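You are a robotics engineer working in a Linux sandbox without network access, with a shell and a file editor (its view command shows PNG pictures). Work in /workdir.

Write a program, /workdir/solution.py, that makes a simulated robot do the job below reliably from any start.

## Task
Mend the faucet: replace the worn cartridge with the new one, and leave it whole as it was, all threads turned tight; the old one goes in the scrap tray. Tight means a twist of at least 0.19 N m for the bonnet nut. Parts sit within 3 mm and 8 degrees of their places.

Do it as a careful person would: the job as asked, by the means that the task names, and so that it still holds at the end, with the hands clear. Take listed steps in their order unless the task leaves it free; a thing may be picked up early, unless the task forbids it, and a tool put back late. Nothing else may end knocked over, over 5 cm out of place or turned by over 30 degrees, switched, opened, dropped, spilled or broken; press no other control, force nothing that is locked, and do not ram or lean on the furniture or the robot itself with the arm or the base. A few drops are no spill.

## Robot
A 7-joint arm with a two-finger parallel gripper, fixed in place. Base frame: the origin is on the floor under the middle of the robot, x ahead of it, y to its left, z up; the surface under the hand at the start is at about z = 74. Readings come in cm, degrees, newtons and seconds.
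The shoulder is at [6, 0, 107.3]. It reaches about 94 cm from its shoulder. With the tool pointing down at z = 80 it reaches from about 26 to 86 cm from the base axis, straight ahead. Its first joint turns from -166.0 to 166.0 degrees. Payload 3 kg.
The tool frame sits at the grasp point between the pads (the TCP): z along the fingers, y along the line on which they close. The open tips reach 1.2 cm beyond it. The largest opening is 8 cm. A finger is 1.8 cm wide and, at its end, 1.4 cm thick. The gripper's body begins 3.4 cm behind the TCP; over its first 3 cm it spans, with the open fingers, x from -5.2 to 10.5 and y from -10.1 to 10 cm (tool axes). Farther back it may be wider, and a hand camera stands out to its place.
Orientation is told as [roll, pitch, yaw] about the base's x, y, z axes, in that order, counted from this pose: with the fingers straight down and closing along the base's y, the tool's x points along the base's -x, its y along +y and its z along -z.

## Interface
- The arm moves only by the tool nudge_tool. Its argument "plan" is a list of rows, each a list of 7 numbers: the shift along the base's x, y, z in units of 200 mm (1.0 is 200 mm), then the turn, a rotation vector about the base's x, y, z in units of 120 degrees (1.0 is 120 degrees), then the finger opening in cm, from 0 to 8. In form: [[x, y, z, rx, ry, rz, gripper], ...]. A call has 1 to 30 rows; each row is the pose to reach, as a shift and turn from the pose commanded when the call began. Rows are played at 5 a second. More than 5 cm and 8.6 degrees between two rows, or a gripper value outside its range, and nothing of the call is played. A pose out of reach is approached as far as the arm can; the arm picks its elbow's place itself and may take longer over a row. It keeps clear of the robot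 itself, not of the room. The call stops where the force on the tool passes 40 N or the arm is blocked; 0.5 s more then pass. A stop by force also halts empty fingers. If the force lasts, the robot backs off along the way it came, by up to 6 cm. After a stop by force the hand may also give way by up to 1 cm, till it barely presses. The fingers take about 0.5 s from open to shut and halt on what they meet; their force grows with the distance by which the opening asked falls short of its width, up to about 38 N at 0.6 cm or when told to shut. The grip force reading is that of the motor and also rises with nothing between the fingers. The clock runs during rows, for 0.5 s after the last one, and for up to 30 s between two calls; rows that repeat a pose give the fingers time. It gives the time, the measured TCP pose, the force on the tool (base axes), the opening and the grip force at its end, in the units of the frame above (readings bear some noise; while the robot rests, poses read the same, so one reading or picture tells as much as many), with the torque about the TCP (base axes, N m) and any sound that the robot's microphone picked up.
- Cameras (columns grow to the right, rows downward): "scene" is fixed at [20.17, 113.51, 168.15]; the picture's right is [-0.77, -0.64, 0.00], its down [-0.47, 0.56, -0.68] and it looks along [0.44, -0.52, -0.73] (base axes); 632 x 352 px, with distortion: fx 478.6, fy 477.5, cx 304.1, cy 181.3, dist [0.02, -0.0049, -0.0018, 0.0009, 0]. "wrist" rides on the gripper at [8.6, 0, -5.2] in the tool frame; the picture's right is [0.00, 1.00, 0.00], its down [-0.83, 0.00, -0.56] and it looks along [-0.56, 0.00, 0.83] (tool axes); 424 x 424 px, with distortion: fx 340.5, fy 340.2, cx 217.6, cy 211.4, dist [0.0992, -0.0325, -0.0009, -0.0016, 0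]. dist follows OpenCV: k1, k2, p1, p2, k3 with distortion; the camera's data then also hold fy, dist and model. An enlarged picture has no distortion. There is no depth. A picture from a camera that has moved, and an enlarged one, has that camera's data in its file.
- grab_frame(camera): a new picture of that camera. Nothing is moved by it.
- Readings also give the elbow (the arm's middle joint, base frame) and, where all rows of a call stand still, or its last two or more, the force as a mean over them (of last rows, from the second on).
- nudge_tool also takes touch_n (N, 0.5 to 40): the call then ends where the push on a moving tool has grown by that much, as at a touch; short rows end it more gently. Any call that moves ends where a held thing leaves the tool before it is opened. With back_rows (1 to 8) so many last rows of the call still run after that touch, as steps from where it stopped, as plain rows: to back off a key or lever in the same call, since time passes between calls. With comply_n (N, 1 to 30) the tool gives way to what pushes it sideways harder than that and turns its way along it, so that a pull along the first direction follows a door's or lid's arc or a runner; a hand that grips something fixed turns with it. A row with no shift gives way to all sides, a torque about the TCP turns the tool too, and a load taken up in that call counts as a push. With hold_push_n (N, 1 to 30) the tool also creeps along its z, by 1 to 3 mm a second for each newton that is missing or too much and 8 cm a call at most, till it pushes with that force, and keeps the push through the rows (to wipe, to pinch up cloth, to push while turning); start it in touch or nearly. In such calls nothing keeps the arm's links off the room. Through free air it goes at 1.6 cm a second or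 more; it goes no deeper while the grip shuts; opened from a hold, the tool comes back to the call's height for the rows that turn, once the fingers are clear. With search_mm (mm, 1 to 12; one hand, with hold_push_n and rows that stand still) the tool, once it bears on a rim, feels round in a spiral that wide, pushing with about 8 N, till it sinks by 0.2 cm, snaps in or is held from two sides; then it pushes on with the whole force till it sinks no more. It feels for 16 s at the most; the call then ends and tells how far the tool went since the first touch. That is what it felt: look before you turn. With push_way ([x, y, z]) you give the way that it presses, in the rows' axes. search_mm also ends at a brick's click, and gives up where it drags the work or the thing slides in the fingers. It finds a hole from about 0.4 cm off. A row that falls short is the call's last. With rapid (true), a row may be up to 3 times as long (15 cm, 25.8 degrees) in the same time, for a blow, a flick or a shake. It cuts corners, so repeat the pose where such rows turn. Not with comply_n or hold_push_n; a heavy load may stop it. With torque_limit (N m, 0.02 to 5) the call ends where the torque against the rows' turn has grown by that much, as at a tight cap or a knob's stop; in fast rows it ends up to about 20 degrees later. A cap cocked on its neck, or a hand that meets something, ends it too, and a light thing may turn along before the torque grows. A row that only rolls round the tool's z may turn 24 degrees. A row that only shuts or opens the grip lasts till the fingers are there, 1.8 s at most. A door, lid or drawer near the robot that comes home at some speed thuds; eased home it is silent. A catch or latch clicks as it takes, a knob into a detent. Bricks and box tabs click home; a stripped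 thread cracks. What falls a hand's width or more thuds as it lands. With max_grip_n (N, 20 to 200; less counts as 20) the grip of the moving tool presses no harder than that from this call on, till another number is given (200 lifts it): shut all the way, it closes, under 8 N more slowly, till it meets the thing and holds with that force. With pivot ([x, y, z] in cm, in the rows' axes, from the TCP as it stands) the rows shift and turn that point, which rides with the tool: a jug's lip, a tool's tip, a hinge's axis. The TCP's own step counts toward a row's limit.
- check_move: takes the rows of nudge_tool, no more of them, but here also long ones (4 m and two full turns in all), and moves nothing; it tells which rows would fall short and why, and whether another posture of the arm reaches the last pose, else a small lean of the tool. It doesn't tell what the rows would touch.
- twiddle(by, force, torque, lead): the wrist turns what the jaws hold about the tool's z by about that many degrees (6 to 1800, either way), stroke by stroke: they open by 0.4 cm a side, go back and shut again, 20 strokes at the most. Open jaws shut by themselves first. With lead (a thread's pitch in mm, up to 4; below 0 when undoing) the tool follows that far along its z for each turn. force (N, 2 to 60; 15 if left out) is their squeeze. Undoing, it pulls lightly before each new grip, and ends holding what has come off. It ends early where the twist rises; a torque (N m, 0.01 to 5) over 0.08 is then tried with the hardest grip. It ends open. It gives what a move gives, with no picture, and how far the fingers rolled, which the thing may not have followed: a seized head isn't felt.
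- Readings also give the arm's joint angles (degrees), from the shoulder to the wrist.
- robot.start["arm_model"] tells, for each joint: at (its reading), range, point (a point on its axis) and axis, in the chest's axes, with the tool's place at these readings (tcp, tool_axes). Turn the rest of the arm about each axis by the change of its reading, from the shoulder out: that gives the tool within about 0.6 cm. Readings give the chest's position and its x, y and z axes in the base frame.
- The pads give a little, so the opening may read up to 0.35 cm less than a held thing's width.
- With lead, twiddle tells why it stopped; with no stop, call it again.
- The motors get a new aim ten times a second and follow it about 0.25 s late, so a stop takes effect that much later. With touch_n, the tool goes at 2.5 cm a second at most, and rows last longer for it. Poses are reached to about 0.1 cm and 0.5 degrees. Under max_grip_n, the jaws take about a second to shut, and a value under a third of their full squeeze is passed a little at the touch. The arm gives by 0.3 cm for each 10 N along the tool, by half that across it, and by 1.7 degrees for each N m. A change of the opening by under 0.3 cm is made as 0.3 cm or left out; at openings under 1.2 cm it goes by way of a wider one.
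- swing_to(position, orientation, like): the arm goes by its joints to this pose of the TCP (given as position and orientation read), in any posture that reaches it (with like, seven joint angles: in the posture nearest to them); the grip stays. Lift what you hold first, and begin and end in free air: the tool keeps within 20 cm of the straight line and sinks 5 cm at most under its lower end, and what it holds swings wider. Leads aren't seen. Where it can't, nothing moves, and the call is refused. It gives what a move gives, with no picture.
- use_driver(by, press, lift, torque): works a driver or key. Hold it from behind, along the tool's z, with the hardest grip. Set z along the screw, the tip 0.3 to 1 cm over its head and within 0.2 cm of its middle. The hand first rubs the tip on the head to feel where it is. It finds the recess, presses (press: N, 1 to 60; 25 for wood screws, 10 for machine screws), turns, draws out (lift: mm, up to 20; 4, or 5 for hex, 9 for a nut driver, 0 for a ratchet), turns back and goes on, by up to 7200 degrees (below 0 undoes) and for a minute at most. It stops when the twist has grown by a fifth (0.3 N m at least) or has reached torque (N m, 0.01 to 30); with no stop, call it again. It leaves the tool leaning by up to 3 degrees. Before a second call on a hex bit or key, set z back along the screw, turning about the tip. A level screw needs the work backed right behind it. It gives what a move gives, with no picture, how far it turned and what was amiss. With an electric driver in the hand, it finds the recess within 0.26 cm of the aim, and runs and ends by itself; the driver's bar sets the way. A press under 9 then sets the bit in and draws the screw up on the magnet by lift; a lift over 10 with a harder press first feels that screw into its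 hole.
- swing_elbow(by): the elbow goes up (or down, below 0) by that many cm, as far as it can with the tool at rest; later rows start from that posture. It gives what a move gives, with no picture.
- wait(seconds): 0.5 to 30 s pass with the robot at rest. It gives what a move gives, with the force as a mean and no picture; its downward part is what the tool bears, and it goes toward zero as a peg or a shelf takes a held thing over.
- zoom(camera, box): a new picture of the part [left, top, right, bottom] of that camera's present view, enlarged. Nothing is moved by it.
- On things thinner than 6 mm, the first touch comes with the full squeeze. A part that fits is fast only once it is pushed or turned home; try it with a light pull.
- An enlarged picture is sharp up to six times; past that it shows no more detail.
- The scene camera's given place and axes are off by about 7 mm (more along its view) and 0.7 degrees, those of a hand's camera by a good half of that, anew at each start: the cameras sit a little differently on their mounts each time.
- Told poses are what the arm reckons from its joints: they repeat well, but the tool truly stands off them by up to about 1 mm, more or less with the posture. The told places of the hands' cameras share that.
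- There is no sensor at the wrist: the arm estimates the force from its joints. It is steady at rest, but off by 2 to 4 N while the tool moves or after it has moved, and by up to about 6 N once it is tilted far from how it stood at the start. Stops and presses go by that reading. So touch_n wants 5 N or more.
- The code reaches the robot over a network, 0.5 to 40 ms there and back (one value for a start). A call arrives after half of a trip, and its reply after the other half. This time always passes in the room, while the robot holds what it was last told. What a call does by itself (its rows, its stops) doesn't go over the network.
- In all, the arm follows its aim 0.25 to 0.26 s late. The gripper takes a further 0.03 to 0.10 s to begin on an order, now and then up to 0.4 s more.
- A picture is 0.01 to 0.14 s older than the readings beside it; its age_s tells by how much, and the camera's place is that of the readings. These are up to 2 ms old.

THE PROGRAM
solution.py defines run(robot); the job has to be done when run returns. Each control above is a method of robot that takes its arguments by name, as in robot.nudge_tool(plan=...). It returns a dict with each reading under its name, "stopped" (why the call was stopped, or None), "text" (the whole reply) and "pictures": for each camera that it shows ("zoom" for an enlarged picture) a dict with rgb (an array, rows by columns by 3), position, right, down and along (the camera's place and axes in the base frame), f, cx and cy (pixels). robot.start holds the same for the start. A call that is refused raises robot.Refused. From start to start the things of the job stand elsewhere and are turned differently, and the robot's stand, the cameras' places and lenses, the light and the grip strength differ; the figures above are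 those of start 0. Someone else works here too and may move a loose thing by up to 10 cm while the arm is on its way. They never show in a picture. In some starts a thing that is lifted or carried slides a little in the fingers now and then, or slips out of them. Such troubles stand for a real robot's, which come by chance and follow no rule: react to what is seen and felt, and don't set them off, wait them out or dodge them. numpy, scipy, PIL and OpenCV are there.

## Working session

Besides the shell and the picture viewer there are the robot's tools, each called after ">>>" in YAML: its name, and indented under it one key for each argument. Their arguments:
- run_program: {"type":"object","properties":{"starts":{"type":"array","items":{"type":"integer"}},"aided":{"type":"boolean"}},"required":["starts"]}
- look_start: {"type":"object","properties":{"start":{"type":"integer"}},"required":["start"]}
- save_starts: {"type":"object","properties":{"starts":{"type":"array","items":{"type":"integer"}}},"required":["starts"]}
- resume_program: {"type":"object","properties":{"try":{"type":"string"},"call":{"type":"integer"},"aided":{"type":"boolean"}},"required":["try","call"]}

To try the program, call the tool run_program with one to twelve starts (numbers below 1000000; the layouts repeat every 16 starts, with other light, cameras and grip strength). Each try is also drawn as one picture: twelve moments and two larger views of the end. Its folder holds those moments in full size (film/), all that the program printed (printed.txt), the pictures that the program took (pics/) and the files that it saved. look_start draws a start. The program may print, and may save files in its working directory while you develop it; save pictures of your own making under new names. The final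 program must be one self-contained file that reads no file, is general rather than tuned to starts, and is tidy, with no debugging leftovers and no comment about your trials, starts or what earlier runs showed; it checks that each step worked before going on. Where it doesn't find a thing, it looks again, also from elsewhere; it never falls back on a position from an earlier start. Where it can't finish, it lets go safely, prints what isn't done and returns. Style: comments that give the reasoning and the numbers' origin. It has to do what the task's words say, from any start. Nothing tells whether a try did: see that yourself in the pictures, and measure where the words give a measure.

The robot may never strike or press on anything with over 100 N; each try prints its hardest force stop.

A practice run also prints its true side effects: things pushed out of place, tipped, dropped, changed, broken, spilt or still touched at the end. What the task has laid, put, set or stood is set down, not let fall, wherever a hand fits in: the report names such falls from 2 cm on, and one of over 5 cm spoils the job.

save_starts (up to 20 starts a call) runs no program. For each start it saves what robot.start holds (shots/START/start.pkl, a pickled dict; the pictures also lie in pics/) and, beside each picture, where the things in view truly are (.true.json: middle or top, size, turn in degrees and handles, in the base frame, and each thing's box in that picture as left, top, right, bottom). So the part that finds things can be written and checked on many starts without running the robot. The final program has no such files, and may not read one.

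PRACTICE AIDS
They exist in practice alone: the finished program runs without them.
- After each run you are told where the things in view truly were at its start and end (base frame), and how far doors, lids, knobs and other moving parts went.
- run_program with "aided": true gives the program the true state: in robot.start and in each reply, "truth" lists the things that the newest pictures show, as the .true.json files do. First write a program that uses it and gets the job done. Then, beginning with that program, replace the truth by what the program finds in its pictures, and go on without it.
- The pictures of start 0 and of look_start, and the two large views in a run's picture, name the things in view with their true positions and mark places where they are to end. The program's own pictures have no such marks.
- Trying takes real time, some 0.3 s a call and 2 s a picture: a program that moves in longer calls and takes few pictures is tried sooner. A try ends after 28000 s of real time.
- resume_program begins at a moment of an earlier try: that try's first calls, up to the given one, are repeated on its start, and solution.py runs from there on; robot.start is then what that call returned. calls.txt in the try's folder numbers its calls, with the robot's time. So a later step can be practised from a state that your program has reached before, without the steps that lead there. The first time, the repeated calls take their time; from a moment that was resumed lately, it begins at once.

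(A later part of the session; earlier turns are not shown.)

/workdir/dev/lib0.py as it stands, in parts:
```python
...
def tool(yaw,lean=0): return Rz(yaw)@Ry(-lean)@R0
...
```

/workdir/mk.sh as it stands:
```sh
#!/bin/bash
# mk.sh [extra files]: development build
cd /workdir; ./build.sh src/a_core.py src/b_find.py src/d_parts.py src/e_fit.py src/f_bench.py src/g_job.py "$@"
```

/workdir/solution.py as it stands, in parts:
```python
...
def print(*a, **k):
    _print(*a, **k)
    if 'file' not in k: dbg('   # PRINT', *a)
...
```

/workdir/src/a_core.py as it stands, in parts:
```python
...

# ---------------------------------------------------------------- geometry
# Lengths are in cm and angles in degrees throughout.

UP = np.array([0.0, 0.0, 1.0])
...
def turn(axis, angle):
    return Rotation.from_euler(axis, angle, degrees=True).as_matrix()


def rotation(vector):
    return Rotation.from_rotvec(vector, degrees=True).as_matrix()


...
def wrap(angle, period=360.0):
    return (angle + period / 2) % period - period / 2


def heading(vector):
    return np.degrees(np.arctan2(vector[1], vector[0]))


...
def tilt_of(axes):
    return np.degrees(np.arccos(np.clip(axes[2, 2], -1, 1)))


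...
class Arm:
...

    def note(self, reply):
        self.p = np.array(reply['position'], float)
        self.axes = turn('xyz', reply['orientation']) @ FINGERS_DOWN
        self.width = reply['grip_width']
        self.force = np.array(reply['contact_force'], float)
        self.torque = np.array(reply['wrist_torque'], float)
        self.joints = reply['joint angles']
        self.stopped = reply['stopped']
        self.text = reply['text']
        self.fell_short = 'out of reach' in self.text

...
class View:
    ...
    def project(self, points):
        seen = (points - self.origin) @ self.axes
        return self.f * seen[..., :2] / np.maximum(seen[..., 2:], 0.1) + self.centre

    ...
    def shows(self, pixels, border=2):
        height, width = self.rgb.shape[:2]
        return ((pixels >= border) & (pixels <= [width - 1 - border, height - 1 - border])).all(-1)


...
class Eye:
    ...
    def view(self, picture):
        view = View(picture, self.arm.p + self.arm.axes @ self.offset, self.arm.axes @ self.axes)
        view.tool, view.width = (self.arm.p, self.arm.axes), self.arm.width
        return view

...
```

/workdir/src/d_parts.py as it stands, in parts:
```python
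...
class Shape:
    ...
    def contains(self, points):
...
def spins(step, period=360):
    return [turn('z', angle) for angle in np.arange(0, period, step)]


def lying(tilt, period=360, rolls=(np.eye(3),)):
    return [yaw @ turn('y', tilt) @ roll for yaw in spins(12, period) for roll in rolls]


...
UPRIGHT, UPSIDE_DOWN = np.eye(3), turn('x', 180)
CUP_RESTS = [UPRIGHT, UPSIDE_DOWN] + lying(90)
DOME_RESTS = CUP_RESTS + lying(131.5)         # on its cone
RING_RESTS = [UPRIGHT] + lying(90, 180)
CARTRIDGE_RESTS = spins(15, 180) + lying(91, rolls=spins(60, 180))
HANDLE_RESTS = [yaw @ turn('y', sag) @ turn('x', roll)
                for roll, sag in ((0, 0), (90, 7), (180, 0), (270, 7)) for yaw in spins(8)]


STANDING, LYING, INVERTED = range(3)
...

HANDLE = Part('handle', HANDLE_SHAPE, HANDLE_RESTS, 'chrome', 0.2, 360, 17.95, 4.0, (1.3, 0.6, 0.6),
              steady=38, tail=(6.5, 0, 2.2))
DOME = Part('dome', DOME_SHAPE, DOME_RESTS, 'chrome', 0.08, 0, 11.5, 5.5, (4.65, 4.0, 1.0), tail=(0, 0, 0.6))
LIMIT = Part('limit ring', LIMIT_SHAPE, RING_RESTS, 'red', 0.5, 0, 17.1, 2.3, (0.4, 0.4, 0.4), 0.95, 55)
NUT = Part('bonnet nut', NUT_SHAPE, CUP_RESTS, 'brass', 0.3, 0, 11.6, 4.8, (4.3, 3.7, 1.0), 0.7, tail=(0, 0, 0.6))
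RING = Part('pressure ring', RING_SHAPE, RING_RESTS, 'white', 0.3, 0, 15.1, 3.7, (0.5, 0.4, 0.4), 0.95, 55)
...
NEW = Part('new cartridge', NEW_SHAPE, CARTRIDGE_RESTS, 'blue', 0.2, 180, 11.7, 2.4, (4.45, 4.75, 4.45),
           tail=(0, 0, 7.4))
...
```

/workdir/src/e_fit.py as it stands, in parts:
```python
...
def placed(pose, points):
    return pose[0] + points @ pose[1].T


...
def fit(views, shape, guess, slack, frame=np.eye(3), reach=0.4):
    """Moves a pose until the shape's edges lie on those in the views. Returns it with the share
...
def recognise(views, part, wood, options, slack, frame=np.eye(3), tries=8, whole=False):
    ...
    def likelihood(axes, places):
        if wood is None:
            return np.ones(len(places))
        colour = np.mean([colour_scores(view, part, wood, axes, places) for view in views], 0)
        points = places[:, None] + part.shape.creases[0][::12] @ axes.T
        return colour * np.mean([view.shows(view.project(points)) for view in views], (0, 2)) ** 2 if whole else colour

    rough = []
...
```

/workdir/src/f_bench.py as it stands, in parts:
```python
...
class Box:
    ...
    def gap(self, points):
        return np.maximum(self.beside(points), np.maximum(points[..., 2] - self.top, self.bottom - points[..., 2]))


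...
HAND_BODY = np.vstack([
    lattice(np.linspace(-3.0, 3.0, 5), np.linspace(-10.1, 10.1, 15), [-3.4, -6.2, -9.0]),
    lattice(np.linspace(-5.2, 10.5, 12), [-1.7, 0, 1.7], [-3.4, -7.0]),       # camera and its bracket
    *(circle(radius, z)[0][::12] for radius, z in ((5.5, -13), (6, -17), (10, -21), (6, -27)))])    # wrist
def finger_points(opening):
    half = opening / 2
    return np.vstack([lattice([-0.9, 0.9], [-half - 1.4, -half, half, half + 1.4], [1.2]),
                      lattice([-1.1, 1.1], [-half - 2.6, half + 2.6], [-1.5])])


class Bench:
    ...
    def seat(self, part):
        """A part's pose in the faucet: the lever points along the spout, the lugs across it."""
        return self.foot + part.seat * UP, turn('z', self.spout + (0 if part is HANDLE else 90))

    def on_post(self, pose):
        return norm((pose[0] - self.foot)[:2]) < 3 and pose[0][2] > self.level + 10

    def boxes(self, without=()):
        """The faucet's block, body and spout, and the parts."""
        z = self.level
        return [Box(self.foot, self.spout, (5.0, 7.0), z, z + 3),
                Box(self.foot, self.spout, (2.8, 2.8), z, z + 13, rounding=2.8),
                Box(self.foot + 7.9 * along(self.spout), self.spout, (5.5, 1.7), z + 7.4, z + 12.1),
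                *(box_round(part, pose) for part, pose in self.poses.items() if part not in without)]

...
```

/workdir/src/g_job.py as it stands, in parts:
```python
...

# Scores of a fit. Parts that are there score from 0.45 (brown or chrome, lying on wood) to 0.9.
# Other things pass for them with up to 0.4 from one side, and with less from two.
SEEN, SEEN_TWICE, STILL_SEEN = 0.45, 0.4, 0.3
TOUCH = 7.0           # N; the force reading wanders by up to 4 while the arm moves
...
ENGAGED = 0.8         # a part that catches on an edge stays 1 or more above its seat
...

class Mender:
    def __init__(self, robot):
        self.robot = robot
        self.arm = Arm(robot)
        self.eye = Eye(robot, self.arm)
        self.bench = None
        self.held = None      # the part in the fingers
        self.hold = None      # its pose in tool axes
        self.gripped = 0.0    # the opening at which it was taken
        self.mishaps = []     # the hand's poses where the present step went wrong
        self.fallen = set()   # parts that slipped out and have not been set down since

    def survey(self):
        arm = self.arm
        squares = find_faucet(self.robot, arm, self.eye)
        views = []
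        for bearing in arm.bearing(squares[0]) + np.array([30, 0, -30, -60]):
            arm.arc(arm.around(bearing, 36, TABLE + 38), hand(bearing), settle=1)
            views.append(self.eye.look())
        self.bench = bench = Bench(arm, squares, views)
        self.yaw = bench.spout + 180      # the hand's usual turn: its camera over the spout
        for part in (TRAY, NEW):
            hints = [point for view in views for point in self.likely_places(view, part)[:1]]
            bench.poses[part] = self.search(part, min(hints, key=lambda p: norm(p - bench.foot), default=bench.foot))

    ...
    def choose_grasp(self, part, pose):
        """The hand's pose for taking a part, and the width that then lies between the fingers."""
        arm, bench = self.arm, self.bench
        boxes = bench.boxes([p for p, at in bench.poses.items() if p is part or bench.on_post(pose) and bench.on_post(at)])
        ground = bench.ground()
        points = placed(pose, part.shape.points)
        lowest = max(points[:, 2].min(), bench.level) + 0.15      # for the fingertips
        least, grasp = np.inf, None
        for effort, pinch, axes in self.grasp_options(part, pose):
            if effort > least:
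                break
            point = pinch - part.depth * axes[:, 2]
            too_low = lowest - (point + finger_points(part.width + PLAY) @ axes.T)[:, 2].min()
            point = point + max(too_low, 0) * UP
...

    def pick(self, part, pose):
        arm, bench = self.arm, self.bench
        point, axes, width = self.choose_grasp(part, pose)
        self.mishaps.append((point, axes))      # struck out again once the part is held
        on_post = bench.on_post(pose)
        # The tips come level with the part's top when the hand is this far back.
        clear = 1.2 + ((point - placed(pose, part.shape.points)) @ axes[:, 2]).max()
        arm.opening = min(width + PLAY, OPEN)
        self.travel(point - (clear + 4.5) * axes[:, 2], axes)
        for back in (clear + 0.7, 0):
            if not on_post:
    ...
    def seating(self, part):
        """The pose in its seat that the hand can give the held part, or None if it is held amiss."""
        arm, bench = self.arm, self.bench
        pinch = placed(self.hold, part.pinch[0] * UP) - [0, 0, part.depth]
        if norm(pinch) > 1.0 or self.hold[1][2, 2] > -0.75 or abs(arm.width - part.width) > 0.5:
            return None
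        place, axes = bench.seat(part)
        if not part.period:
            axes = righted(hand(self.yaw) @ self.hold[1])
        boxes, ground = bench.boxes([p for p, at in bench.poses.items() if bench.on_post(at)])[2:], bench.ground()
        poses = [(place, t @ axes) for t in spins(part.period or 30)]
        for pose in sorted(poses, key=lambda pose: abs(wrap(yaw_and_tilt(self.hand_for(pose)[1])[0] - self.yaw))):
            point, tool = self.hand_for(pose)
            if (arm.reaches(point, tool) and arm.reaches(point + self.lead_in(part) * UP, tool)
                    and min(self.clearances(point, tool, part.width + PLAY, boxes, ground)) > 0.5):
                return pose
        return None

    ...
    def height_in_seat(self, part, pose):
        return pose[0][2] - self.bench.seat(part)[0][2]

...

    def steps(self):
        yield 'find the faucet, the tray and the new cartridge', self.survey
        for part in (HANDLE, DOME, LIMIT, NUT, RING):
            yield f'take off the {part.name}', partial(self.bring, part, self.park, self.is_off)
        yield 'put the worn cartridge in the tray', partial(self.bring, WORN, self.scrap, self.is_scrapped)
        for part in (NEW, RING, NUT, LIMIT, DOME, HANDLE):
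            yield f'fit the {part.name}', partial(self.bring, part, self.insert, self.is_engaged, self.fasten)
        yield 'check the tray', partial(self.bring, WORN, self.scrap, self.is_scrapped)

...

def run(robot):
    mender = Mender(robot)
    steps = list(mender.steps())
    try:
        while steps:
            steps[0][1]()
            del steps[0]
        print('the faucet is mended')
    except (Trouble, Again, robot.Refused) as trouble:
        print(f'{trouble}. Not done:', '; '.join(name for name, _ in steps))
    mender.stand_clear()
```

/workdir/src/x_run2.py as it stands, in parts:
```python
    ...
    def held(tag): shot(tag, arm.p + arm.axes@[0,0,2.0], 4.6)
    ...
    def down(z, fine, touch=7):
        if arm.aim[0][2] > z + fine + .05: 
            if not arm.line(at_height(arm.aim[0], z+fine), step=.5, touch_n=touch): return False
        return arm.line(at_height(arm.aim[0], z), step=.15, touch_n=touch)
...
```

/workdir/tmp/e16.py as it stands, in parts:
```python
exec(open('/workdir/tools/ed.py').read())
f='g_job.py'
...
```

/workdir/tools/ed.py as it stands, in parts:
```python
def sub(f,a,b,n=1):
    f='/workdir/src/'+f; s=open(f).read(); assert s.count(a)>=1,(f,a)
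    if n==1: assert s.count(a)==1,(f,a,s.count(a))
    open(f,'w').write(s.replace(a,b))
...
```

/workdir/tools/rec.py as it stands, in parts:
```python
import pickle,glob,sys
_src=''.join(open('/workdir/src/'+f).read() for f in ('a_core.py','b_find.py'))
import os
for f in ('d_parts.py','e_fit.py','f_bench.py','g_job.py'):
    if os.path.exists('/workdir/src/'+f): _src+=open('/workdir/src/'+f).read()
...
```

>>> run_program:
  starts: [108,109,110,111,112,113,114,115,116,117,118,119]
  aided: true

```text
start 108: the program ran to its end; ended at 730 s after 417 calls; force stops 0; side effects: none; picture: runs/045_start108/film.png
truly, at the start (base frame, cm): new cartridge middle [74.6, 26.3, 78.1], turned 135.0 degrees; faucet handle middle [66.4, 40.0, 93.2], turned -90.0 degrees; trim dome middle [70.0, 40.0, 88.7], turned -90.0 degrees; scrap tray top [71.0, 7.0, 74.4], turned -90.0 degrees
truly, at the end (base frame, cm): faucet handle middle [66.4, 40.0, 93.3], turned -90.0 degrees; trim dome middle [70.0, 40.0, 88.7], turned -91.0 degrees; worn cartridge middle [71.0, 6.9, 78.5], turned -89.0 degrees; scrap tray top [71.0, 7.0, 74.4], turned -90.0 degrees
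the bonnet nut holds 0.29 N m
the faucet is mended

start 109: the program ran to its end; ended at 782 s after 451 calls; force stops 0; side effects: none; picture: runs/045_start109/film.png
truly, at the start (base frame, cm): new cartridge middle [71.6, 21.1, 78.1], turned 133.0 degrees; faucet handle middle [66.4, 40.0, 93.2], turned -90.0 degrees; trim dome middle [70.0, 40.0, 88.7], turned -90.0 degrees; scrap tray top [71.0, 7.0, 74.4], turned -90.0 degrees
truly, at the end (base frame, cm): faucet handle middle [66.4, 40.0, 93.3], turned -90.0 degrees; trim dome middle [70.0, 40.0, 88.7], turned -143.0 degrees; worn cartridge middle [71.1, 6.9, 78.5], turned -90.0 degrees; scrap tray top [71.0, 7.0, 74.4], turned -90.0 degrees
the dome slipped out of the fingers; trying again
the bonnet nut holds 0.42 N m
the faucet is mended

start 110: the program ran to its end; ended at 765 s after 460 calls; force stops 0; side effects: none; picture: runs/045_start110/film.png
truly, at the start (base frame, cm): new cartridge middle [25.6, 68.9, 78.1], turned 52.0 degrees; faucet handle middle [10.0, 66.4, 93.2], turned 0.0 degrees; trim dome middle [10.0, 70.0, 88.7], turned 0.0 degrees; scrap tray top [37.5, 67.7, 74.4], turned 77.0 degrees
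truly, at the end (base frame, cm): faucet handle middle [10.0, 66.4, 93.3], turned 0.0 degrees; trim dome middle [10.0, 70.0, 88.7], turned -33.0 degrees; worn cartridge middle [38.4, 67.4, 78.5], turned 0.0 degrees; scrap tray top [37.5, 67.7, 74.4], turned 77.0 degrees
the dome slipped out of the fingers; trying again
the bonnet nut slipped out of the fingers; trying again
the pressure ring slipped out of the fingers; trying again
the bonnet nut holds 0.49 N m
the faucet is mended

start 111: the program ran to its end; ended at 721 s after 415 calls; force stops 0; side effects: none; picture: runs/045_start111/film.png
truly, at the start (base frame, cm): new cartridge middle [75.4, 34.4, 78.1], turned 74.0 degrees; faucet handle middle [61.4, 45.0, 93.2], turned -90.0 degrees; trim dome middle [65.0, 45.0, 88.7], turned -90.0 degrees; scrap tray top [61.4, 25.2, 74.4], turned -99.0 degrees; scrap tray middle [61.4, 25.2, 75.5], turned -99.0 degrees
truly, at the end (base frame, cm): faucet handle middle [61.4, 45.0, 93.3], turned -90.0 degrees; trim dome middle [65.0, 45.0, 88.7], turned -90.0 degrees; worn cartridge middle [61.4, 25.1, 78.5], turned -90.0 degrees; scrap tray top [61.4, 25.2, 74.4], turned -99.0 degrees; scrap tray middle [61.4, 25.2, 75.5], turned -99.0 degrees
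the bonnet nut holds 0.37 N m
the faucet is mended

start 112: the program ran to its end; ended at 746 s after 425 calls; force stops 0; side effects: none; picture: runs/045_start112/film.png
truly, at the start (base frame, cm): new cartridge middle [73.1, 33.8, 78.1], turned 94.0 degrees; faucet handle middle [61.4, 50.0, 93.2], turned -90.0 degrees; trim dome middle [65.0, 50.0, 88.7], turned -90.0 degrees; scrap tray top [53.7, 34.6, 74.4], turned 100.0 degrees
truly, at the end (base frame, cm): faucet handle middle [61.4, 50.0, 93.3], turned -89.0 degrees; trim dome middle [65.0, 50.0, 88.7], turned -90.0 degrees; worn cartridge middle [53.7, 34.5, 78.5], turned -90.0 degrees; scrap tray top [53.7, 34.6, 74.4], turned 100.0 degrees; scrap tray middle [53.7, 34.6, 75.5], turned 100.0 degrees
the bonnet nut holds 0.59 N m
the faucet is mended

start 113: the program ran to its end; ended at 774 s after 437 calls; force stops 0; side effects: none; picture: runs/045_start113/film.png
truly, at the start (base frame, cm): new cartridge middle [29.7, 50.8, 78.1], turned 50.0 degrees; faucet handle middle [20.0, 66.4, 93.2], turned 0.0 degrees; trim dome middle [20.0, 70.0, 88.7], turned 0.0 degrees; scrap tray top [35.9, 64.0, 74.4], turned -2.0 degrees; scrap tray middle [35.9, 64.0, 75.5], turned -2.0 degrees
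truly, at the end (base frame, cm): faucet handle middle [20.0, 66.4, 93.3], turned 0.0 degrees; trim dome middle [20.0, 70.0, 88.7], turned 0.0 degrees; worn cartridge middle [35.8, 64.1, 78.5], turned 0.0 degrees; scrap tray top [35.9, 64.0, 74.4], turned -2.0 degrees
the bonnet nut holds 0.31 N m
the faucet is mended

start 114: the program ran to its end; ended at 721 s after 418 calls; force stops 0; side effects: none; picture: runs/045_start114/film.png
truly, at the start (base frame, cm): new cartridge middle [60.7, 14.9, 78.1], turned 143.0 degrees; faucet handle middle [61.4, 35.0, 93.2], turned -90.0 degrees; trim dome middle [65.0, 35.0, 88.7], turned -90.0 degrees; scrap tray top [66.0, 2.0, 74.4], turned -90.0 degrees
truly, at the end (base frame, cm): faucet handle middle [61.4, 35.0, 93.3], turned -90.0 degrees; trim dome middle [65.0, 35.0, 88.7], turned -89.0 degrees; worn cartridge middle [66.0, 2.0, 78.5], turned -90.0 degrees; scrap tray top [66.0, 2.0, 74.4], turned -90.0 degrees
the bonnet nut holds 0.40 N m
the faucet is mended

start 115: the program ran to its end; ended at 717 s after 414 calls; force stops 0; side effects: none; picture: runs/045_start115/film.png
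truly, at the start (base frame, cm): new cartridge middle [62.4, 30.1, 78.1], turned -74.0 degrees; faucet handle middle [54.0, 46.9, 93.2], turned -45.0 degrees; trim dome middle [56.6, 49.5, 88.7], turned -45.0 degrees; scrap tray top [80.6, 26.9, 74.4], turned -45.0 degrees
truly, at the end (base frame, cm): faucet handle middle [54.0, 47.0, 93.3], turned -45.0 degrees; trim dome middle [56.6, 49.5, 88.7], turned -45.0 degrees; worn cartridge middle [80.6, 27.0, 78.5], turned -45.0 degrees; scrap tray top [80.6, 26.9, 74.4], turned -45.0 degrees
the bonnet nut holds 0.49 N m
the faucet is mended

start 116: the program ran to its end; ended at 724 s after 417 calls; force stops 0; side effects: none; picture: runs/045_start116/film.png
truly, at the start (base frame, cm): new cartridge middle [75.0, 35.0, 78.1], turned 143.0 degrees; faucet handle middle [61.4, 45.0, 93.2], turned -90.0 degrees; trim dome middle [65.0, 45.0, 88.7], turned -90.0 degrees; scrap tray top [66.0, 12.0, 74.4], turned -90.0 degrees; scrap tray middle [66.0, 12.0, 75.5], turned -90.0 degrees
truly, at the end (base frame, cm): faucet handle middle [61.4, 45.0, 93.3], turned -90.0 degrees; trim dome middle [65.0, 45.0, 88.7], turned -90.0 degrees; worn cartridge middle [66.0, 12.0, 78.5], turned -90.0 degrees; scrap tray top [66.0, 12.0, 74.4], turned -90.0 degrees
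the bonnet nut holds 0.29 N m
the faucet is mended

start 117: the program ran to its end; ended at 784 s after 458 calls; force stops 0; side effects: none; picture: runs/045_start117/film.png
truly, at the start (base frame, cm): new cartridge middle [18.8, 62.4, 78.1], turned -89.0 degrees; faucet handle middle [0.0, 66.4, 93.2], turned 0.0 degrees; trim dome middle [0.0, 70.0, 88.7], turned 0.0 degrees; scrap tray top [33.0, 71.0, 74.4], turned 0.0 degrees
truly, at the end (base frame, cm): faucet handle middle [0.0, 66.4, 93.3], turned 0.0 degrees; trim dome middle [0.0, 70.0, 88.7], turned 7.0 degrees; worn cartridge middle [32.9, 71.0, 78.5], turned -2.0 degrees; scrap tray top [33.0, 71.0, 74.4], turned 0.0 degrees
the pressure ring slipped out of the fingers; trying again
the bonnet nut holds 0.34 N m
the faucet is mended

start 118: the program ran to its end; ended at 764 s after 440 calls; force stops 1, the hardest at 40 N; side effects: none; picture: runs/045_start118/film.png
truly, at the start (base frame, cm): new cartridge middle [12.8, 78.9, 78.1], turned 106.0 degrees; faucet handle middle [0.0, 66.4, 93.2], turned 0.0 degrees; trim dome middle [0.0, 70.0, 88.7], turned 0.0 degrees; scrap tray top [33.0, 71.0, 74.4], turned 0.0 degrees
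truly, at the end (base frame, cm): faucet handle middle [0.0, 66.4, 93.3], turned 0.0 degrees; trim dome middle [0.0, 70.0, 88.7], turned 0.0 degrees; worn cartridge middle [33.0, 71.1, 78.5], turned 0.0 degrees; scrap tray top [33.0, 71.0, 74.4], turned 0.0 degrees
the bonnet nut holds 0.54 N m
the handle slipped out of the fingers; trying again
the faucet is mended

start 119: the program ran to its end; ended at 759 s after 431 calls; force stops 0; side effects: none; picture: runs/045_start119/film.png
truly, at the start (base frame, cm): new cartridge middle [54.3, 23.0, 78.1], turned -60.0 degrees; faucet handle middle [61.4, 40.0, 93.2], turned -90.0 degrees; trim dome middle [65.0, 40.0, 88.7], turned -90.0 degrees; scrap tray top [66.0, 7.0, 74.4], turned -90.0 degrees
truly, at the end (base frame, cm): faucet handle middle [61.4, 40.0, 93.3], turned -90.0 degrees; trim dome middle [65.0, 40.0, 88.7], turned -86.0 degrees; worn cartridge middle [66.1, 7.0, 78.5], turned -89.0 degrees; scrap tray top [66.0, 7.0, 74.4], turned -90.0 degrees
the handle slipped out of the fingers; trying again
the limit ring slipped out of the fingers; trying again
the bonnet nut holds 0.35 N m
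the faucet is mended
```

```bash
cd /workdir; F='s/ e \[[^]]*\]//; s/ J \[[^]]*\]//; s/ Tz [-0-9.]+//; s/^([0-9]+) follow<(line<)?([a-z_]*<[a-z_]*)[^ ]*/\1 \3/; s/\{[^}]*\}//'; grep -B16 -A22 -m1 -E "STOP.*(40 N|force limit|passed)" runs/045_start118/log.txt | sed -E "$F" | grep -v " zoom" | cut -c1-220; for d in runs/045_start*; do grep "# release_twist" $d/log.txt | awk '{printf "%s ",$3}' | cut -c1-150; echo; done | grep .
```

```text
   # look_at handle 0.05 at [-23.49  58.67  75.6 ] tilt 90.1 yaw 6.8 err [-7.59  2.17  0.3 ] tilt 0
412 travel<face  t 714.3 p [-16.85, 53.24, 90.19] o [0.0, 0.0, 81.0] F [-0.5, 1.5, -0.9] w 7.98 0.2  
414 travel<face  t 717.5 p [-12.46, 54.88, 90.2] o [0.1, 0.0, 140.6] F [-0.5, 1.0, -0.6] w 7.98 0.0  
   # look_at handle 0.48 at [-15.91  56.5   75.32] tilt 0.6 yaw -91.1 err [-0.01 -0.    0.02] tilt 0
   # choose_grasp handle [-15.85  60.1   75.85] yaw 89 tilt [0. 0. 0.] w 3.99
416 travel<pick  t 727.3 p [-15.86, 60.09, 82.38] o [0.1, -0.3, 88.8] F [-0.4, 0.6, 0.3] w 6.19 0.0  
   # look_again handle 0.55 at [-15.99  56.5   75.33] tilt 0.9 yaw -92.0 err [-0.09 -0.    0.03] tilt 0
418 feel_to<pick  t 729.9 p [-15.85, 60.13, 78.56] o [0.1, -0.4, 88.9] F [0.2, 0.1, 1.0] w 6.19 0.0  
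   # look_again handle 0.59 at [-15.99  56.59  75.3 ] tilt 0.3 yaw -92.0 err [-0.09  0.09  0.  ] tilt 0
420 feel_to<pick  t 731.9 p [-15.88, 60.19, 75.84] o [0.1, -0.3, 88.9] F [-0.1, 0.7, -0.2] w 6.19 0.1  
   # look_again handle 0.64 at [-15.97  56.68  75.26] tilt 0.8 yaw -91.9 err [-0.07  0.18 -0.04] tilt 0
422 grip<pick<bring<one  t 732.9 p [-15.9, 60.23, 75.88] o [-0.3, -0.2, 88.8] F [0.0, 1.0, 0.7] w 4.0 39.1 STOP stopped in row 1: the force on the tool passed its limit at 40 N (the readi 
         T faucet handle [-16.0, 56.5, 75.3] yaw -2.0 tilt 0
423 draw_back<pick  t 734.2 p [-15.93, 60.1, 81.92] o [-0.3, -0.2, 88.8] F [-0.4, 0.0, -2.2] w 4.0 39.1  
         T faucet handle [-16.0, 56.4, 81.4] yaw -2.0 tilt 0
   # measure_load handle 0.70 at [-16.03  56.58  81.26] tilt 1.6 yaw -91.6 err [-0.03  0.18 -0.14] tilt 0 pinch [-0.08  0.    0.02] 0.69/0.70
425 travel<insert  t 737.9 p [-0.04, 69.86, 97.37] o [0.1, 1.3, 90.5] F [-0.4, -0.1, -0.7] w 4.0 39.2  
         T faucet handle [0.0, 66.1, 96.9] yaw 0.0 tilt 1
   # measure_load handle 0.72 at [-0.05 66.29 96.85] tilt 0.8 yaw -90.0 err [-0.05  0.19 -0.05] tilt 1 pinch [-0.05  0.01  0.03] 0.72/0.72
427 travel<insert  t 739.4 p [-0.02, 69.9, 97.33] o [-0.2, 0.9, 90.5] F [-0.7, -0.7, -1.4] w 4.0 38.7  
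         T faucet handle [0.0, 66.2, 96.9] yaw 0.0 tilt 1
428 feel_to<insert  t 743.9 p [-0.09, 70.01, 94.0] o [-0.2, 0.7, 90.5] F [0.2, 3.5, 1.6] w 4.0 39.2  
         T new cartridge [0.0, 69.9, 89.8] yaw -179.0 tilt 1
         T faucet handle [0.0, 66.3, 93.5] yaw 0.0 tilt 1
429 feel_to<insert  t 744.8 p [-0.07, 70.01, 93.99] o [-0.2, 0.6, 90.5] F [0.1, 3.6, 6.4] w 4.0 39.0  
430 rise<let_go  t 745.5 p [-0.07, 70.0, 94.02] o [-0.2, 0.6, 90.6] F [0.9, 5.0, -1.5] w 4.0 38.6  
431 grip<let_go<insert<bring<one  t 747.3 p [-0.08, 70.02, 94.0] o [-0.2, 0.6, 90.6] F [-0.8, 0.7, 0.7] w 6.19 0.2  
         T new cartridge [0.0, 70.0, 89.8] yaw -180.0 tilt 0
         T faucet handle [0.0, 66.4, 93.3] yaw 0.0 tilt 3
432 draw_back<let_go  t 748.6 p [-0.06, 69.96, 100.05] o [-0.2, 0.6, 90.6] F [0.7, 1.3, -0.7] w 6.19 0.0  
433 travel<look_on_post  t 749.9 p [-0.04, 69.96, 97.57] o [-0.1, -0.1, 90.1] F [0.0, 1.2, 0.2] w 6.19 0.0  
0.24 0.04 -0.04 -0.01 0.30 0.41 0.29 
0.07 -0.02 0.00 -0.01 0.42 0.63 0.28 0.42 
0.05 0.00 0.04 0.07 0.13 0.19 0.14 0.62 0.49 
0.05 -0.03 0.08 0.04 0.20 0.39 0.37 
-0.09 0.01 -0.02 -0.01 0.17 0.40 0.59 0.63 
-0.01 0.03 0.00 -0.10 0.17 0.12 0.29 0.31 0.50 
0.15 0.11 -0.15 -0.03 0.30 0.56 0.40 
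0.07 0.02 0.05 -0.09 0.37 0.68 0.49 
0.03 -0.03 0.00 0.04 0.23 0.29 0.38 
-0.03 0.17 0.09 -0.07 0.04 0.19 0.22 0.34 0.59 
0.03 -0.05 -0.01 -0.02 0.26 0.78 0.54 
-0.01 -0.06 -0.04 -0.04 0.16 0.24 0.47 0.35 
```

```bash
cd /workdir && for r in 108 111 115 118; do grep "T faucet handle" runs/045_start$r/log.txt | sed -n '1,3p;$p' | tr -s ' ' | tr '\n' '|'; echo; done; grep -h -o -i -E "(snap|click|thud|crack)[^|]{0,60}" runs/04[45]*/log.txt | sort | uniq -c | sort -rn | head; sed -n '/# STEP 1 /,/# STEP 2 /p' runs/045_start111/log.txt | sed -E 's/ e \[[^]]*\]//; s/ J \[[^]]*\]//' | cut -c1-200 | sed -n 5,14p; ls dev; grep -il "handle" runs/0[01]*/printed.txt | head -20
```

```text
 T faucet handle [66.4, 40.0, 93.2] yaw -90.0 tilt 3| T faucet handle [66.4, 40.0, 93.3] yaw -90.0 tilt 3| T faucet handle [66.4, 40.0, 94.7] yaw -90.0 tilt 3| T faucet handle [66.4, 40.0, 93.3] yaw -90.0 tilt 3|
 T faucet handle [61.4, 45.0, 93.2] yaw -90.0 tilt 3| T faucet handle [61.4, 45.0, 93.3] yaw -90.0 tilt 3| T faucet handle [61.3, 45.0, 94.8] yaw -90.0 tilt 3| T faucet handle [61.4, 45.0, 93.3] yaw -90.0 tilt 3|
 T faucet handle [54.0, 46.9, 93.2] yaw -45.0 tilt 3| T faucet handle [54.0, 46.9, 93.3] yaw -45.0 tilt 3| T faucet handle [54.0, 46.9, 94.8] yaw -45.0 tilt 4| T faucet handle [54.0, 47.0, 93.3] yaw -45.0 tilt 3|
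 T faucet handle [0.0, 66.4, 93.2] yaw 0.0 tilt 3| T faucet handle [0.0, 66.4, 93.3] yaw 0.0 tilt 3| T faucet handle [0.0, 66.4, 94.8] yaw 0.0 tilt 3| T faucet handle [0.0, 66.4, 93.3] yaw 0.0 tilt 3|
     21 snap
      9 thud
   # choose_grasp handle [65.13 45.02 93.96] yaw 0 tilt [0. 0. 0.] w 3.99
57 follow<travel<pick<bring<one  t 79.1 p [65.14, 45.0, 100.6] o [0.1, -0.1, 0.0] F [-0.1, 1.2, 1.2] Tz 0.1 w 6.19 0.0  
58 follow<line<feel_to<pick<bring<one {'touch_n': 7.0} t 81.6 p [65.17, 45.01, 96.78] o [0.0, -0.1, 0.0] F [0.9, 0.3, 1.9] Tz 0.13 w 6.19 0.0  
59 follow<line<feel_to<pick<bring<one {'touch_n': 7.0} t 83.5 p [65.17, 45.01, 93.97] o [0.0, -0.1, 0.0] F [-0.9, 1.3, 0.9] Tz 0.24 w 6.19 0.0  
60 grip<pick<bring<one {'max_grip_n': 200} t 85.3 p [65.16, 45.01, 93.95] o [0.1, -0.1, 0.0] F [-1.1, 1.2, 1.2] Tz 0.23 w 4.0 40.2  
         T faucet handle [61.4, 45.0, 93.3] yaw -90.0 tilt 3
61 follow<line<pick<bring<one  t 86.8 p [65.14, 44.98, 95.46] o [0.1, -0.1, 0.0] F [-0.9, 1.0, -1.4] Tz 0.1 w 4.0 39.9  
         T faucet handle [61.3, 45.0, 94.8] yaw -90.0 tilt 3
62 follow<line<rise<pick<bring<one  t 87.8 p [65.15, 45.0, 97.41] o [0.1, -0.1, 0.0] F [-0.6, 0.8, -1.5] Tz 0.13 w 4.0 40.6  
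         T faucet handle [61.4, 45.0, 96.7] yaw -90.0 tilt 3
c_table_old.py
e1.py
e2.py
lib0.py
runs/002_start0/printed.txt
runs/003_start0/printed.txt
runs/005_start0/printed.txt
runs/006_start0/printed.txt
runs/007_start0/printed.txt
runs/008_start0/printed.txt
runs/009_start0/printed.txt
runs/010_start0/printed.txt
runs/011_start0/printed.txt
runs/012_start0/printed.txt
runs/013_start0/printed.txt
runs/014_start0/printed.txt
runs/015_start0/printed.txt
runs/016_start0/printed.txt
runs/017_start0/printed.txt
runs/018_start0/printed.txt
runs/019_start1/printed.txt
runs/019_start10/printed.txt
runs/019_start11/printed.txt
runs/019_start12/printed.txt
```

```bash
cd /workdir && cat build.sh; ./mk.sh; awk 'length>118 {print FILENAME": "FNR": "length}' src/[a-g]_*.py; python -m pyflakes solution.py 2>&1 | head; python - <<'EOF'
import ast,re,collections
src=open('/workdir/solution.py').read(); t=ast.parse(src)
names=[n.name for n in ast.walk(t) if isinstance(n,(ast.FunctionDef,ast.ClassDef))]
for n in t.body:
    if isinstance(n,ast.Assign):
        for x in ast.walk(n.targets[0]):
            if isinstance(x,ast.Name): names.append(x.id)
print([n for n in names if len(re.findall(r'\b'+n+r'\b',src))<2])
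print([n.name for n in ast.walk(t) if isinstance(n,(ast.FunctionDef,ast.ClassDef)) and not ast.get_docstring(n) and n.end_lineno-n.lineno>6])
print([ (a) for a in set(re.findall(r'(?:self|view)\.(\w+) =',src)) if len(re.findall(r'\.'+a+r'\b',src))<2])
EOF
grep -n -i -E "trial|start|earlier|run " solution.py | cut -c1-140
```

```text
#!/bin/bash
# build.sh files... -> solution.py
cd /workdir; cat "$@" > solution.py; python3 -m py_compile solution.py && echo built $(wc -l < solution.py) lines
built 1667 lines
src/a_core.py: 186: 119
src/e_fit.py: 156: 119
src/g_job.py: 324: 123
src/g_job.py: 431: 120
src/g_job.py: 441: 120
src/g_job.py: 525: 121
python3.13: No module named pyflakes
['INVERTED']
['Part', 'Mender', 'run', '__init__', 'note', '__init__', 'misses', '__init__', 'contains', '__init__', '__init__', 'survey', 'pick', 'steps']
[]
110:        start = robot.start
111:        self.shoulder = (np.array(start['chest position'])
112:                         + np.array(start['arm_model']['point'][1]) @ np.array(start['chest axes']))
115:        self.note(start)
285:    """The wrist camera. Its place on the hand starts as told and is then calibrated."""
289:        self.lens = robot.start['pictures']['wrist']
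431:    scene = robot.start['pictures']['scene']
454:SKIN = 0.04         # a ray has to run this deep in a body to count as blocked
```

```bash
cd /workdir && sed -n '186p' src/a_core.py; sed -n 156p src/e_fit.py; sed -n '324p;431p;441p;525p' src/g_job.py; cat tools/ed.py; head -c 200 src/a_core.py; grep -n "steady\|STANDING, LYING" src/d_parts.py
```

```text
            poses += [(p0 + (point - p0) * s / count, rotation(spin * s / count) @ axes0) for s in range(1, count + 1)]
        return colour * np.mean([view.shows(view.project(points)) for view in views], (0, 2)) ** 2 if whole else colour
        boxes = bench.boxes([p for p, at in bench.poses.items() if p is part or bench.on_post(pose) and bench.on_post(at)])
            if min((point + HAND_BODY @ tool.T)[:, 2].min() - 0.4, (point + finger_points(0) @ tool.T)[:, 2].min()) < 0:
                    if min(gap, height + 0.4, *(box.gap(placed(pose, part.shape.points)).min() for box in boxes)) > 0.7:
        askew = wrap(heading(pose[1][:, 0]) - heading(self.bench.seat(part)[1][:, 0]), part.period) if part.period else 0
def sub(f,a,b,n=1):
    f='/workdir/src/'+f; s=open(f).read(); assert s.count(a)>=1,(f,a)
    if n==1: assert s.count(a)==1,(f,a,s.count(a))
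    open(f,'w').write(s.replace(a,b))
def between(f,a,b,new):
    f='/workdir/src/'+f; s=open(f).read(); i=s.index(a); j=s.index(b,i+1) if b else len(s)
    open(f,'w').write(s[:i]+new+s[j:])
from contextlib import suppress
from dataclasses import dataclass
from functools import partial
from itertools import combinations, product

import cv2
import numpy as np
from scipy.optimize import le130:STANDING, LYING, INVERTED = range(3)
149:    steady: float = 22      # let go with less tilt than this, it rocks upright
154:              steady=38, tail=(6.5, 0, 2.2))
```

```bash
cd /workdir && mkdir -p tmp/bak && cp src/*.py tmp/bak/ && cat > tmp/e17.py <<'EOF'
exec(open('/workdir/tools/ed.py').read())
a,b,d,e,fb,g='a_core.py','b_find.py','d_parts.py','e_fit.py','f_bench.py','g_job.py'
sub(a,'from contextlib import suppress\n','''"""Mends a faucet: its worn cartridge goes into the scrap tray, and a new one takes its place.

The instruction card gives the order. Handle, dome, limit ring, bonnet nut and pressure ring come
off and are put on the table; after the cartridges are changed, they go back in reverse.

The red and blue mark on the handle shows where the faucet is, and serves to calibrate the wrist
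camera. Parts are then found by fitting their shapes to enlarged pictures: on the faucet, on the
table and in the fingers. Each step looks for its part, takes it, puts it somewhere and looks
again, until a look shows it where it belongs. The same loop deals with a part that has been
moved, or that has slipped out and has to be searched for and stood up.

Lengths are in cm and angles in degrees throughout.
"""
from contextlib import suppress
''')
sub(a,'''# ---------------------------------------------------------------- geometry
# Lengths are in cm and angles in degrees throughout.
''','''# ---------------------------------------------------------------- geometry
''')
sub(a,'''            poses += [(p0 + (point - p0) * s / count, rotation(spin * s / count) @ axes0) for s in range(1, count + 1)]
''','''            poses += [(p0 + (point - p0) * row / count, rotation(spin * row / count) @ axes0)
                      for row in range(1, count + 1)]
''')
sub(a,'''    def note(self, reply):
''','''    def note(self, reply):
        """Keeps a reply's readings."""
''')
sub(e,'''        points = places[:, None] + part.shape.creases[0][::12] @ axes.T
        return colour * np.mean([view.shows(view.project(points)) for view in views], (0, 2)) ** 2 if whole else colour
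''','''        if not whole:
            return colour
        points = places[:, None] + part.shape.creases[0][::12] @ axes.T
        return colour * np.mean([view.shows(view.project(points)) for view in views], (0, 2)) ** 2
''')
sub(d,'''STANDING, LYING, INVERTED = range(3)


def stance_of(axes):
    return round(tilt_of(axes) / 90)


@dataclass(eq=False)
class Part:
''','''STANDING, LYING = 0, 1


def stance_of(axes):
    """Quarter turns from upright: standing, lying, or 2 for upside down."""
    return round(tilt_of(axes) / 90)


@dataclass(eq=False)
class Part:
    """What a thing looks like, where it sits in the faucet and how it is held."""
''')
sub(d,'''lying(131.5)         # on its cone
RING_RESTS = [UPRIGHT] + lying(90, 180)
CARTRIDGE_RESTS = spins(15, 180) + lying(91, rolls=spins(60, 180))
HANDLE_RESTS = [yaw @ turn('y', sag) @ turn('x', roll)
                for roll, sag in ((0, 0), (90, 7), (180, 0), (270, 7)) for yaw in spins(8)]

''','''lying(131.5)         # on its cone
RING_RESTS = [UPRIGHT] + lying(90, 180)
CARTRIDGE_RESTS = spins(15, 180) + lying(91, rolls=spins(60, 180))
HANDLE_RESTS = [yaw @ turn('y', sag) @ turn('x', roll)
                for roll, sag in ((0, 0), (90, 7), (180, 0), (270, 7)) for yaw in spins(8)]
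''')
sub(d,'''HANDLE = Part('handle',''','''# Seats and widths follow from the shapes. Each steady tilt stays a quarter or so under the one at
# which the part's weight passes over its rim: 52 degrees for the handle, 30 for a cartridge.
HANDLE = Part('handle',''')
sub(g,'''# Scores of a fit. Parts that are there score from 0.45 (brown or chrome, lying on wood) to 0.9.
# Other things pass for them with up to 0.4 from one side, and with less from two.
''','''# The share of its edges that a part has to show. Brown or chrome on wood hides about half of
# them. Less will do where two views agree, or where the part has only just been seen.
''')
sub(g,'''class Mender:
    def __init__''','''class Mender:
    """The job, from single moves and looks up to its list of steps."""

    def __init__''')
sub(g,'''    def survey(self):
''','''    def survey(self):
        """Finds the faucet, maps the table round it, and finds the tray and the new cartridge."""
''')
sub(g,'''    def pick(self, part, pose):
''','''    def pick(self, part, pose):
        """Takes a part and lifts it clear, looking on the way whether it is still there."""
''')
sub(g,'''    def steps(self):
''','''    def steps(self):
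        """The job's steps in order, as (name, action)."""
''')
sub(g,'''        boxes = bench.boxes([p for p, at in bench.poses.items() if p is part or bench.on_post(pose) and bench.on_post(at)])
        ground = bench.ground()
''','''        boxes, ground = bench.boxes(bench.mounted() if bench.on_post(pose) else [part]), bench.ground()
''')
sub(g,'''bench.boxes([p for p, at in bench.poses.items() if bench.on_post(at)])[2:], bench.ground()''','''bench.boxes(bench.mounted())[2:], bench.ground()      # the spout and the loose things''')
sub(fb,'''    def boxes(self, without=()):''','''    def mounted(self):
        return [part for part, pose in self.poses.items() if self.on_post(pose)]

    def boxes(self, without=()):''')
sub(g,'''            if min((point + HAND_BODY @ tool.T)[:, 2].min() - 0.4, (point + finger_points(0) @ tool.T)[:, 2].min()) < 0:
                continue
''','''            if (point + HAND_BODY @ tool.T)[:, 2].min() < 0.4 or (point + finger_points(0) @ tool.T)[:, 2].min() < 0:
                continue      # the hand would meet the table first
''')
sub(g,'''                    if min(gap, height + 0.4, *(box.gap(placed(pose, part.shape.points)).min() for box in boxes)) > 0.7:
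''','''                    part_gap = min(box.gap(placed(pose, part.shape.points)).min() for box in boxes)
                    if min(gap, part_gap) > 0.7 and height > 0.3:
''')
sub(g,'''        askew = wrap(heading(pose[1][:, 0]) - heading(self.bench.seat(part)[1][:, 0]), part.period) if part.period else 0
        return (self.bench.on_post(pose) and self.height_in_seat(part, pose) < ENGAGED
                and tilt_of(pose[1]) < 7 and abs(askew) < 7)
''','''        """Whether a part is down in its seat, and within the task's 8 degrees of its place."""
        askew = heading(pose[1][:, 0]) - heading(self.bench.seat(part)[1][:, 0])
        return (self.bench.on_post(pose) and self.height_in_seat(part, pose) < ENGAGED
                and tilt_of(pose[1]) < 7 and (not part.period or abs(wrap(askew, part.period)) < 7))
''')
sub(g,'''        """The hand's pose for taking a part, and the width that then lies between the fingers."""
''','''        """The hand's pose for taking a part, and the width that then lies between the fingers.

        Efforts count in degrees of lean. A cm too little room weighs as much as 60 of them, and so
        does a grasp that has gone wrong before."""
''')
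sub(g,'''def run(robot):
''','''def run(robot):
    """Does the steps in order; if one cannot be done, says so and stands clear."""
''')
sub(g,'''    except (Trouble, Again, robot.Refused) as trouble:
''','''    except Exception as trouble:      # whatever ends the job, the hand has to let go safely
''')
EOF
python tmp/e17.py && ./mk.sh && awk 'length>118 {print FNR": "length}' solution.py; python - <<'EOF'
import numpy as np
exec(open('/workdir/tools/rec.py').read())
for p in (DOME,NUT,NEW,RING,LIMIT):
    s=p.shape; g=np.random.default_rng(0).uniform([-3,-3,0],[3,3,8.3],(400000,3)); c=g[s.contains(g)].mean(0)
    print(p.name, np.degrees(np.arctan2(s.outline[s.outline[:,1]<0.1,0].max(),c[2])).round())
EOF
sed -n '/^# ---- *the job/,/def body/p' solution.py | head -70
```

```text
built 1699 lines
dome 39.0
bonnet nut 42.0
new cartridge 35.0
pressure ring 78.0
limit ring 70.0
```

```bash
cd /workdir && grep -n "30 for a cartridge" -r src/ && cat mk.sh && wc -l solution.py
```

```text
src/d_parts.py:155:# which the part's weight passes over its rim: 52 degrees for the handle, 30 for a cartridge.
#!/bin/bash
# mk.sh [extra files]: development build
cd /workdir; ./build.sh src/a_core.py src/b_find.py src/d_parts.py src/e_fit.py src/f_bench.py src/g_job.py "$@"
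1699 solution.py
```

```bash
cd /workdir && sed -i 's/52 degrees for the handle, 30 for a cartridge/52 degrees for the handle, 35 for a cartridge/' src/d_parts.py && sed -n 150,165p src/d_parts.py && ./mk.sh && python -c "import ast;ast.parse(open('solution.py').read());print('ok')" && python -m pyflakes solution.py; wc -l solution.py
```

```text
    steady: float = 22      # let go with less tilt than this, it rocks upright
    tail: tuple = ()        # its other end, by which to move it when it lies in a corner


# Seats and widths follow from the shapes. Each steady tilt stays a quarter or so under the one at
# which the part's weight passes over its rim: 52 degrees for the handle, 35 for a cartridge.
HANDLE = Part('handle', HANDLE_SHAPE, HANDLE_RESTS, 'chrome', 0.2, 360, 17.95, 4.0, (1.3, 0.6, 0.6),
              steady=38, tail=(6.5, 0, 2.2))
DOME = Part('dome', DOME_SHAPE, DOME_RESTS, 'chrome', 0.08, 0, 11.5, 5.5, (4.65, 4.0, 1.0), tail=(0, 0, 0.6))
LIMIT = Part('limit ring', LIMIT_SHAPE, RING_RESTS, 'red', 0.5, 0, 17.1, 2.3, (0.4, 0.4, 0.4), 0.95, 55)
NUT = Part('bonnet nut', NUT_SHAPE, CUP_RESTS, 'brass', 0.3, 0, 11.6, 4.8, (4.3, 3.7, 1.0), 0.7, tail=(0, 0, 0.6))
RING = Part('pressure ring', RING_SHAPE, RING_RESTS, 'white', 0.3, 0, 15.1, 3.7, (0.5, 0.4, 0.4), 0.95, 55)
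WORN = Part('worn cartridge', WORN_SHAPE, CARTRIDGE_RESTS, 'brown', 0.15, 180, 11.7, 2.4, (4.45, 4.75, 4.45),
            tail=(0, 0, 7.4))
NEW = Part('new cartridge', NEW_SHAPE, CARTRIDGE_RESTS, 'blue', 0.2, 180, 11.7, 2.4, (4.45, 4.75, 4.45),
           tail=(0, 0, 7.4))
built 1699 lines
ok
1699 solution.py
python3.13: No module named pyflakes
```

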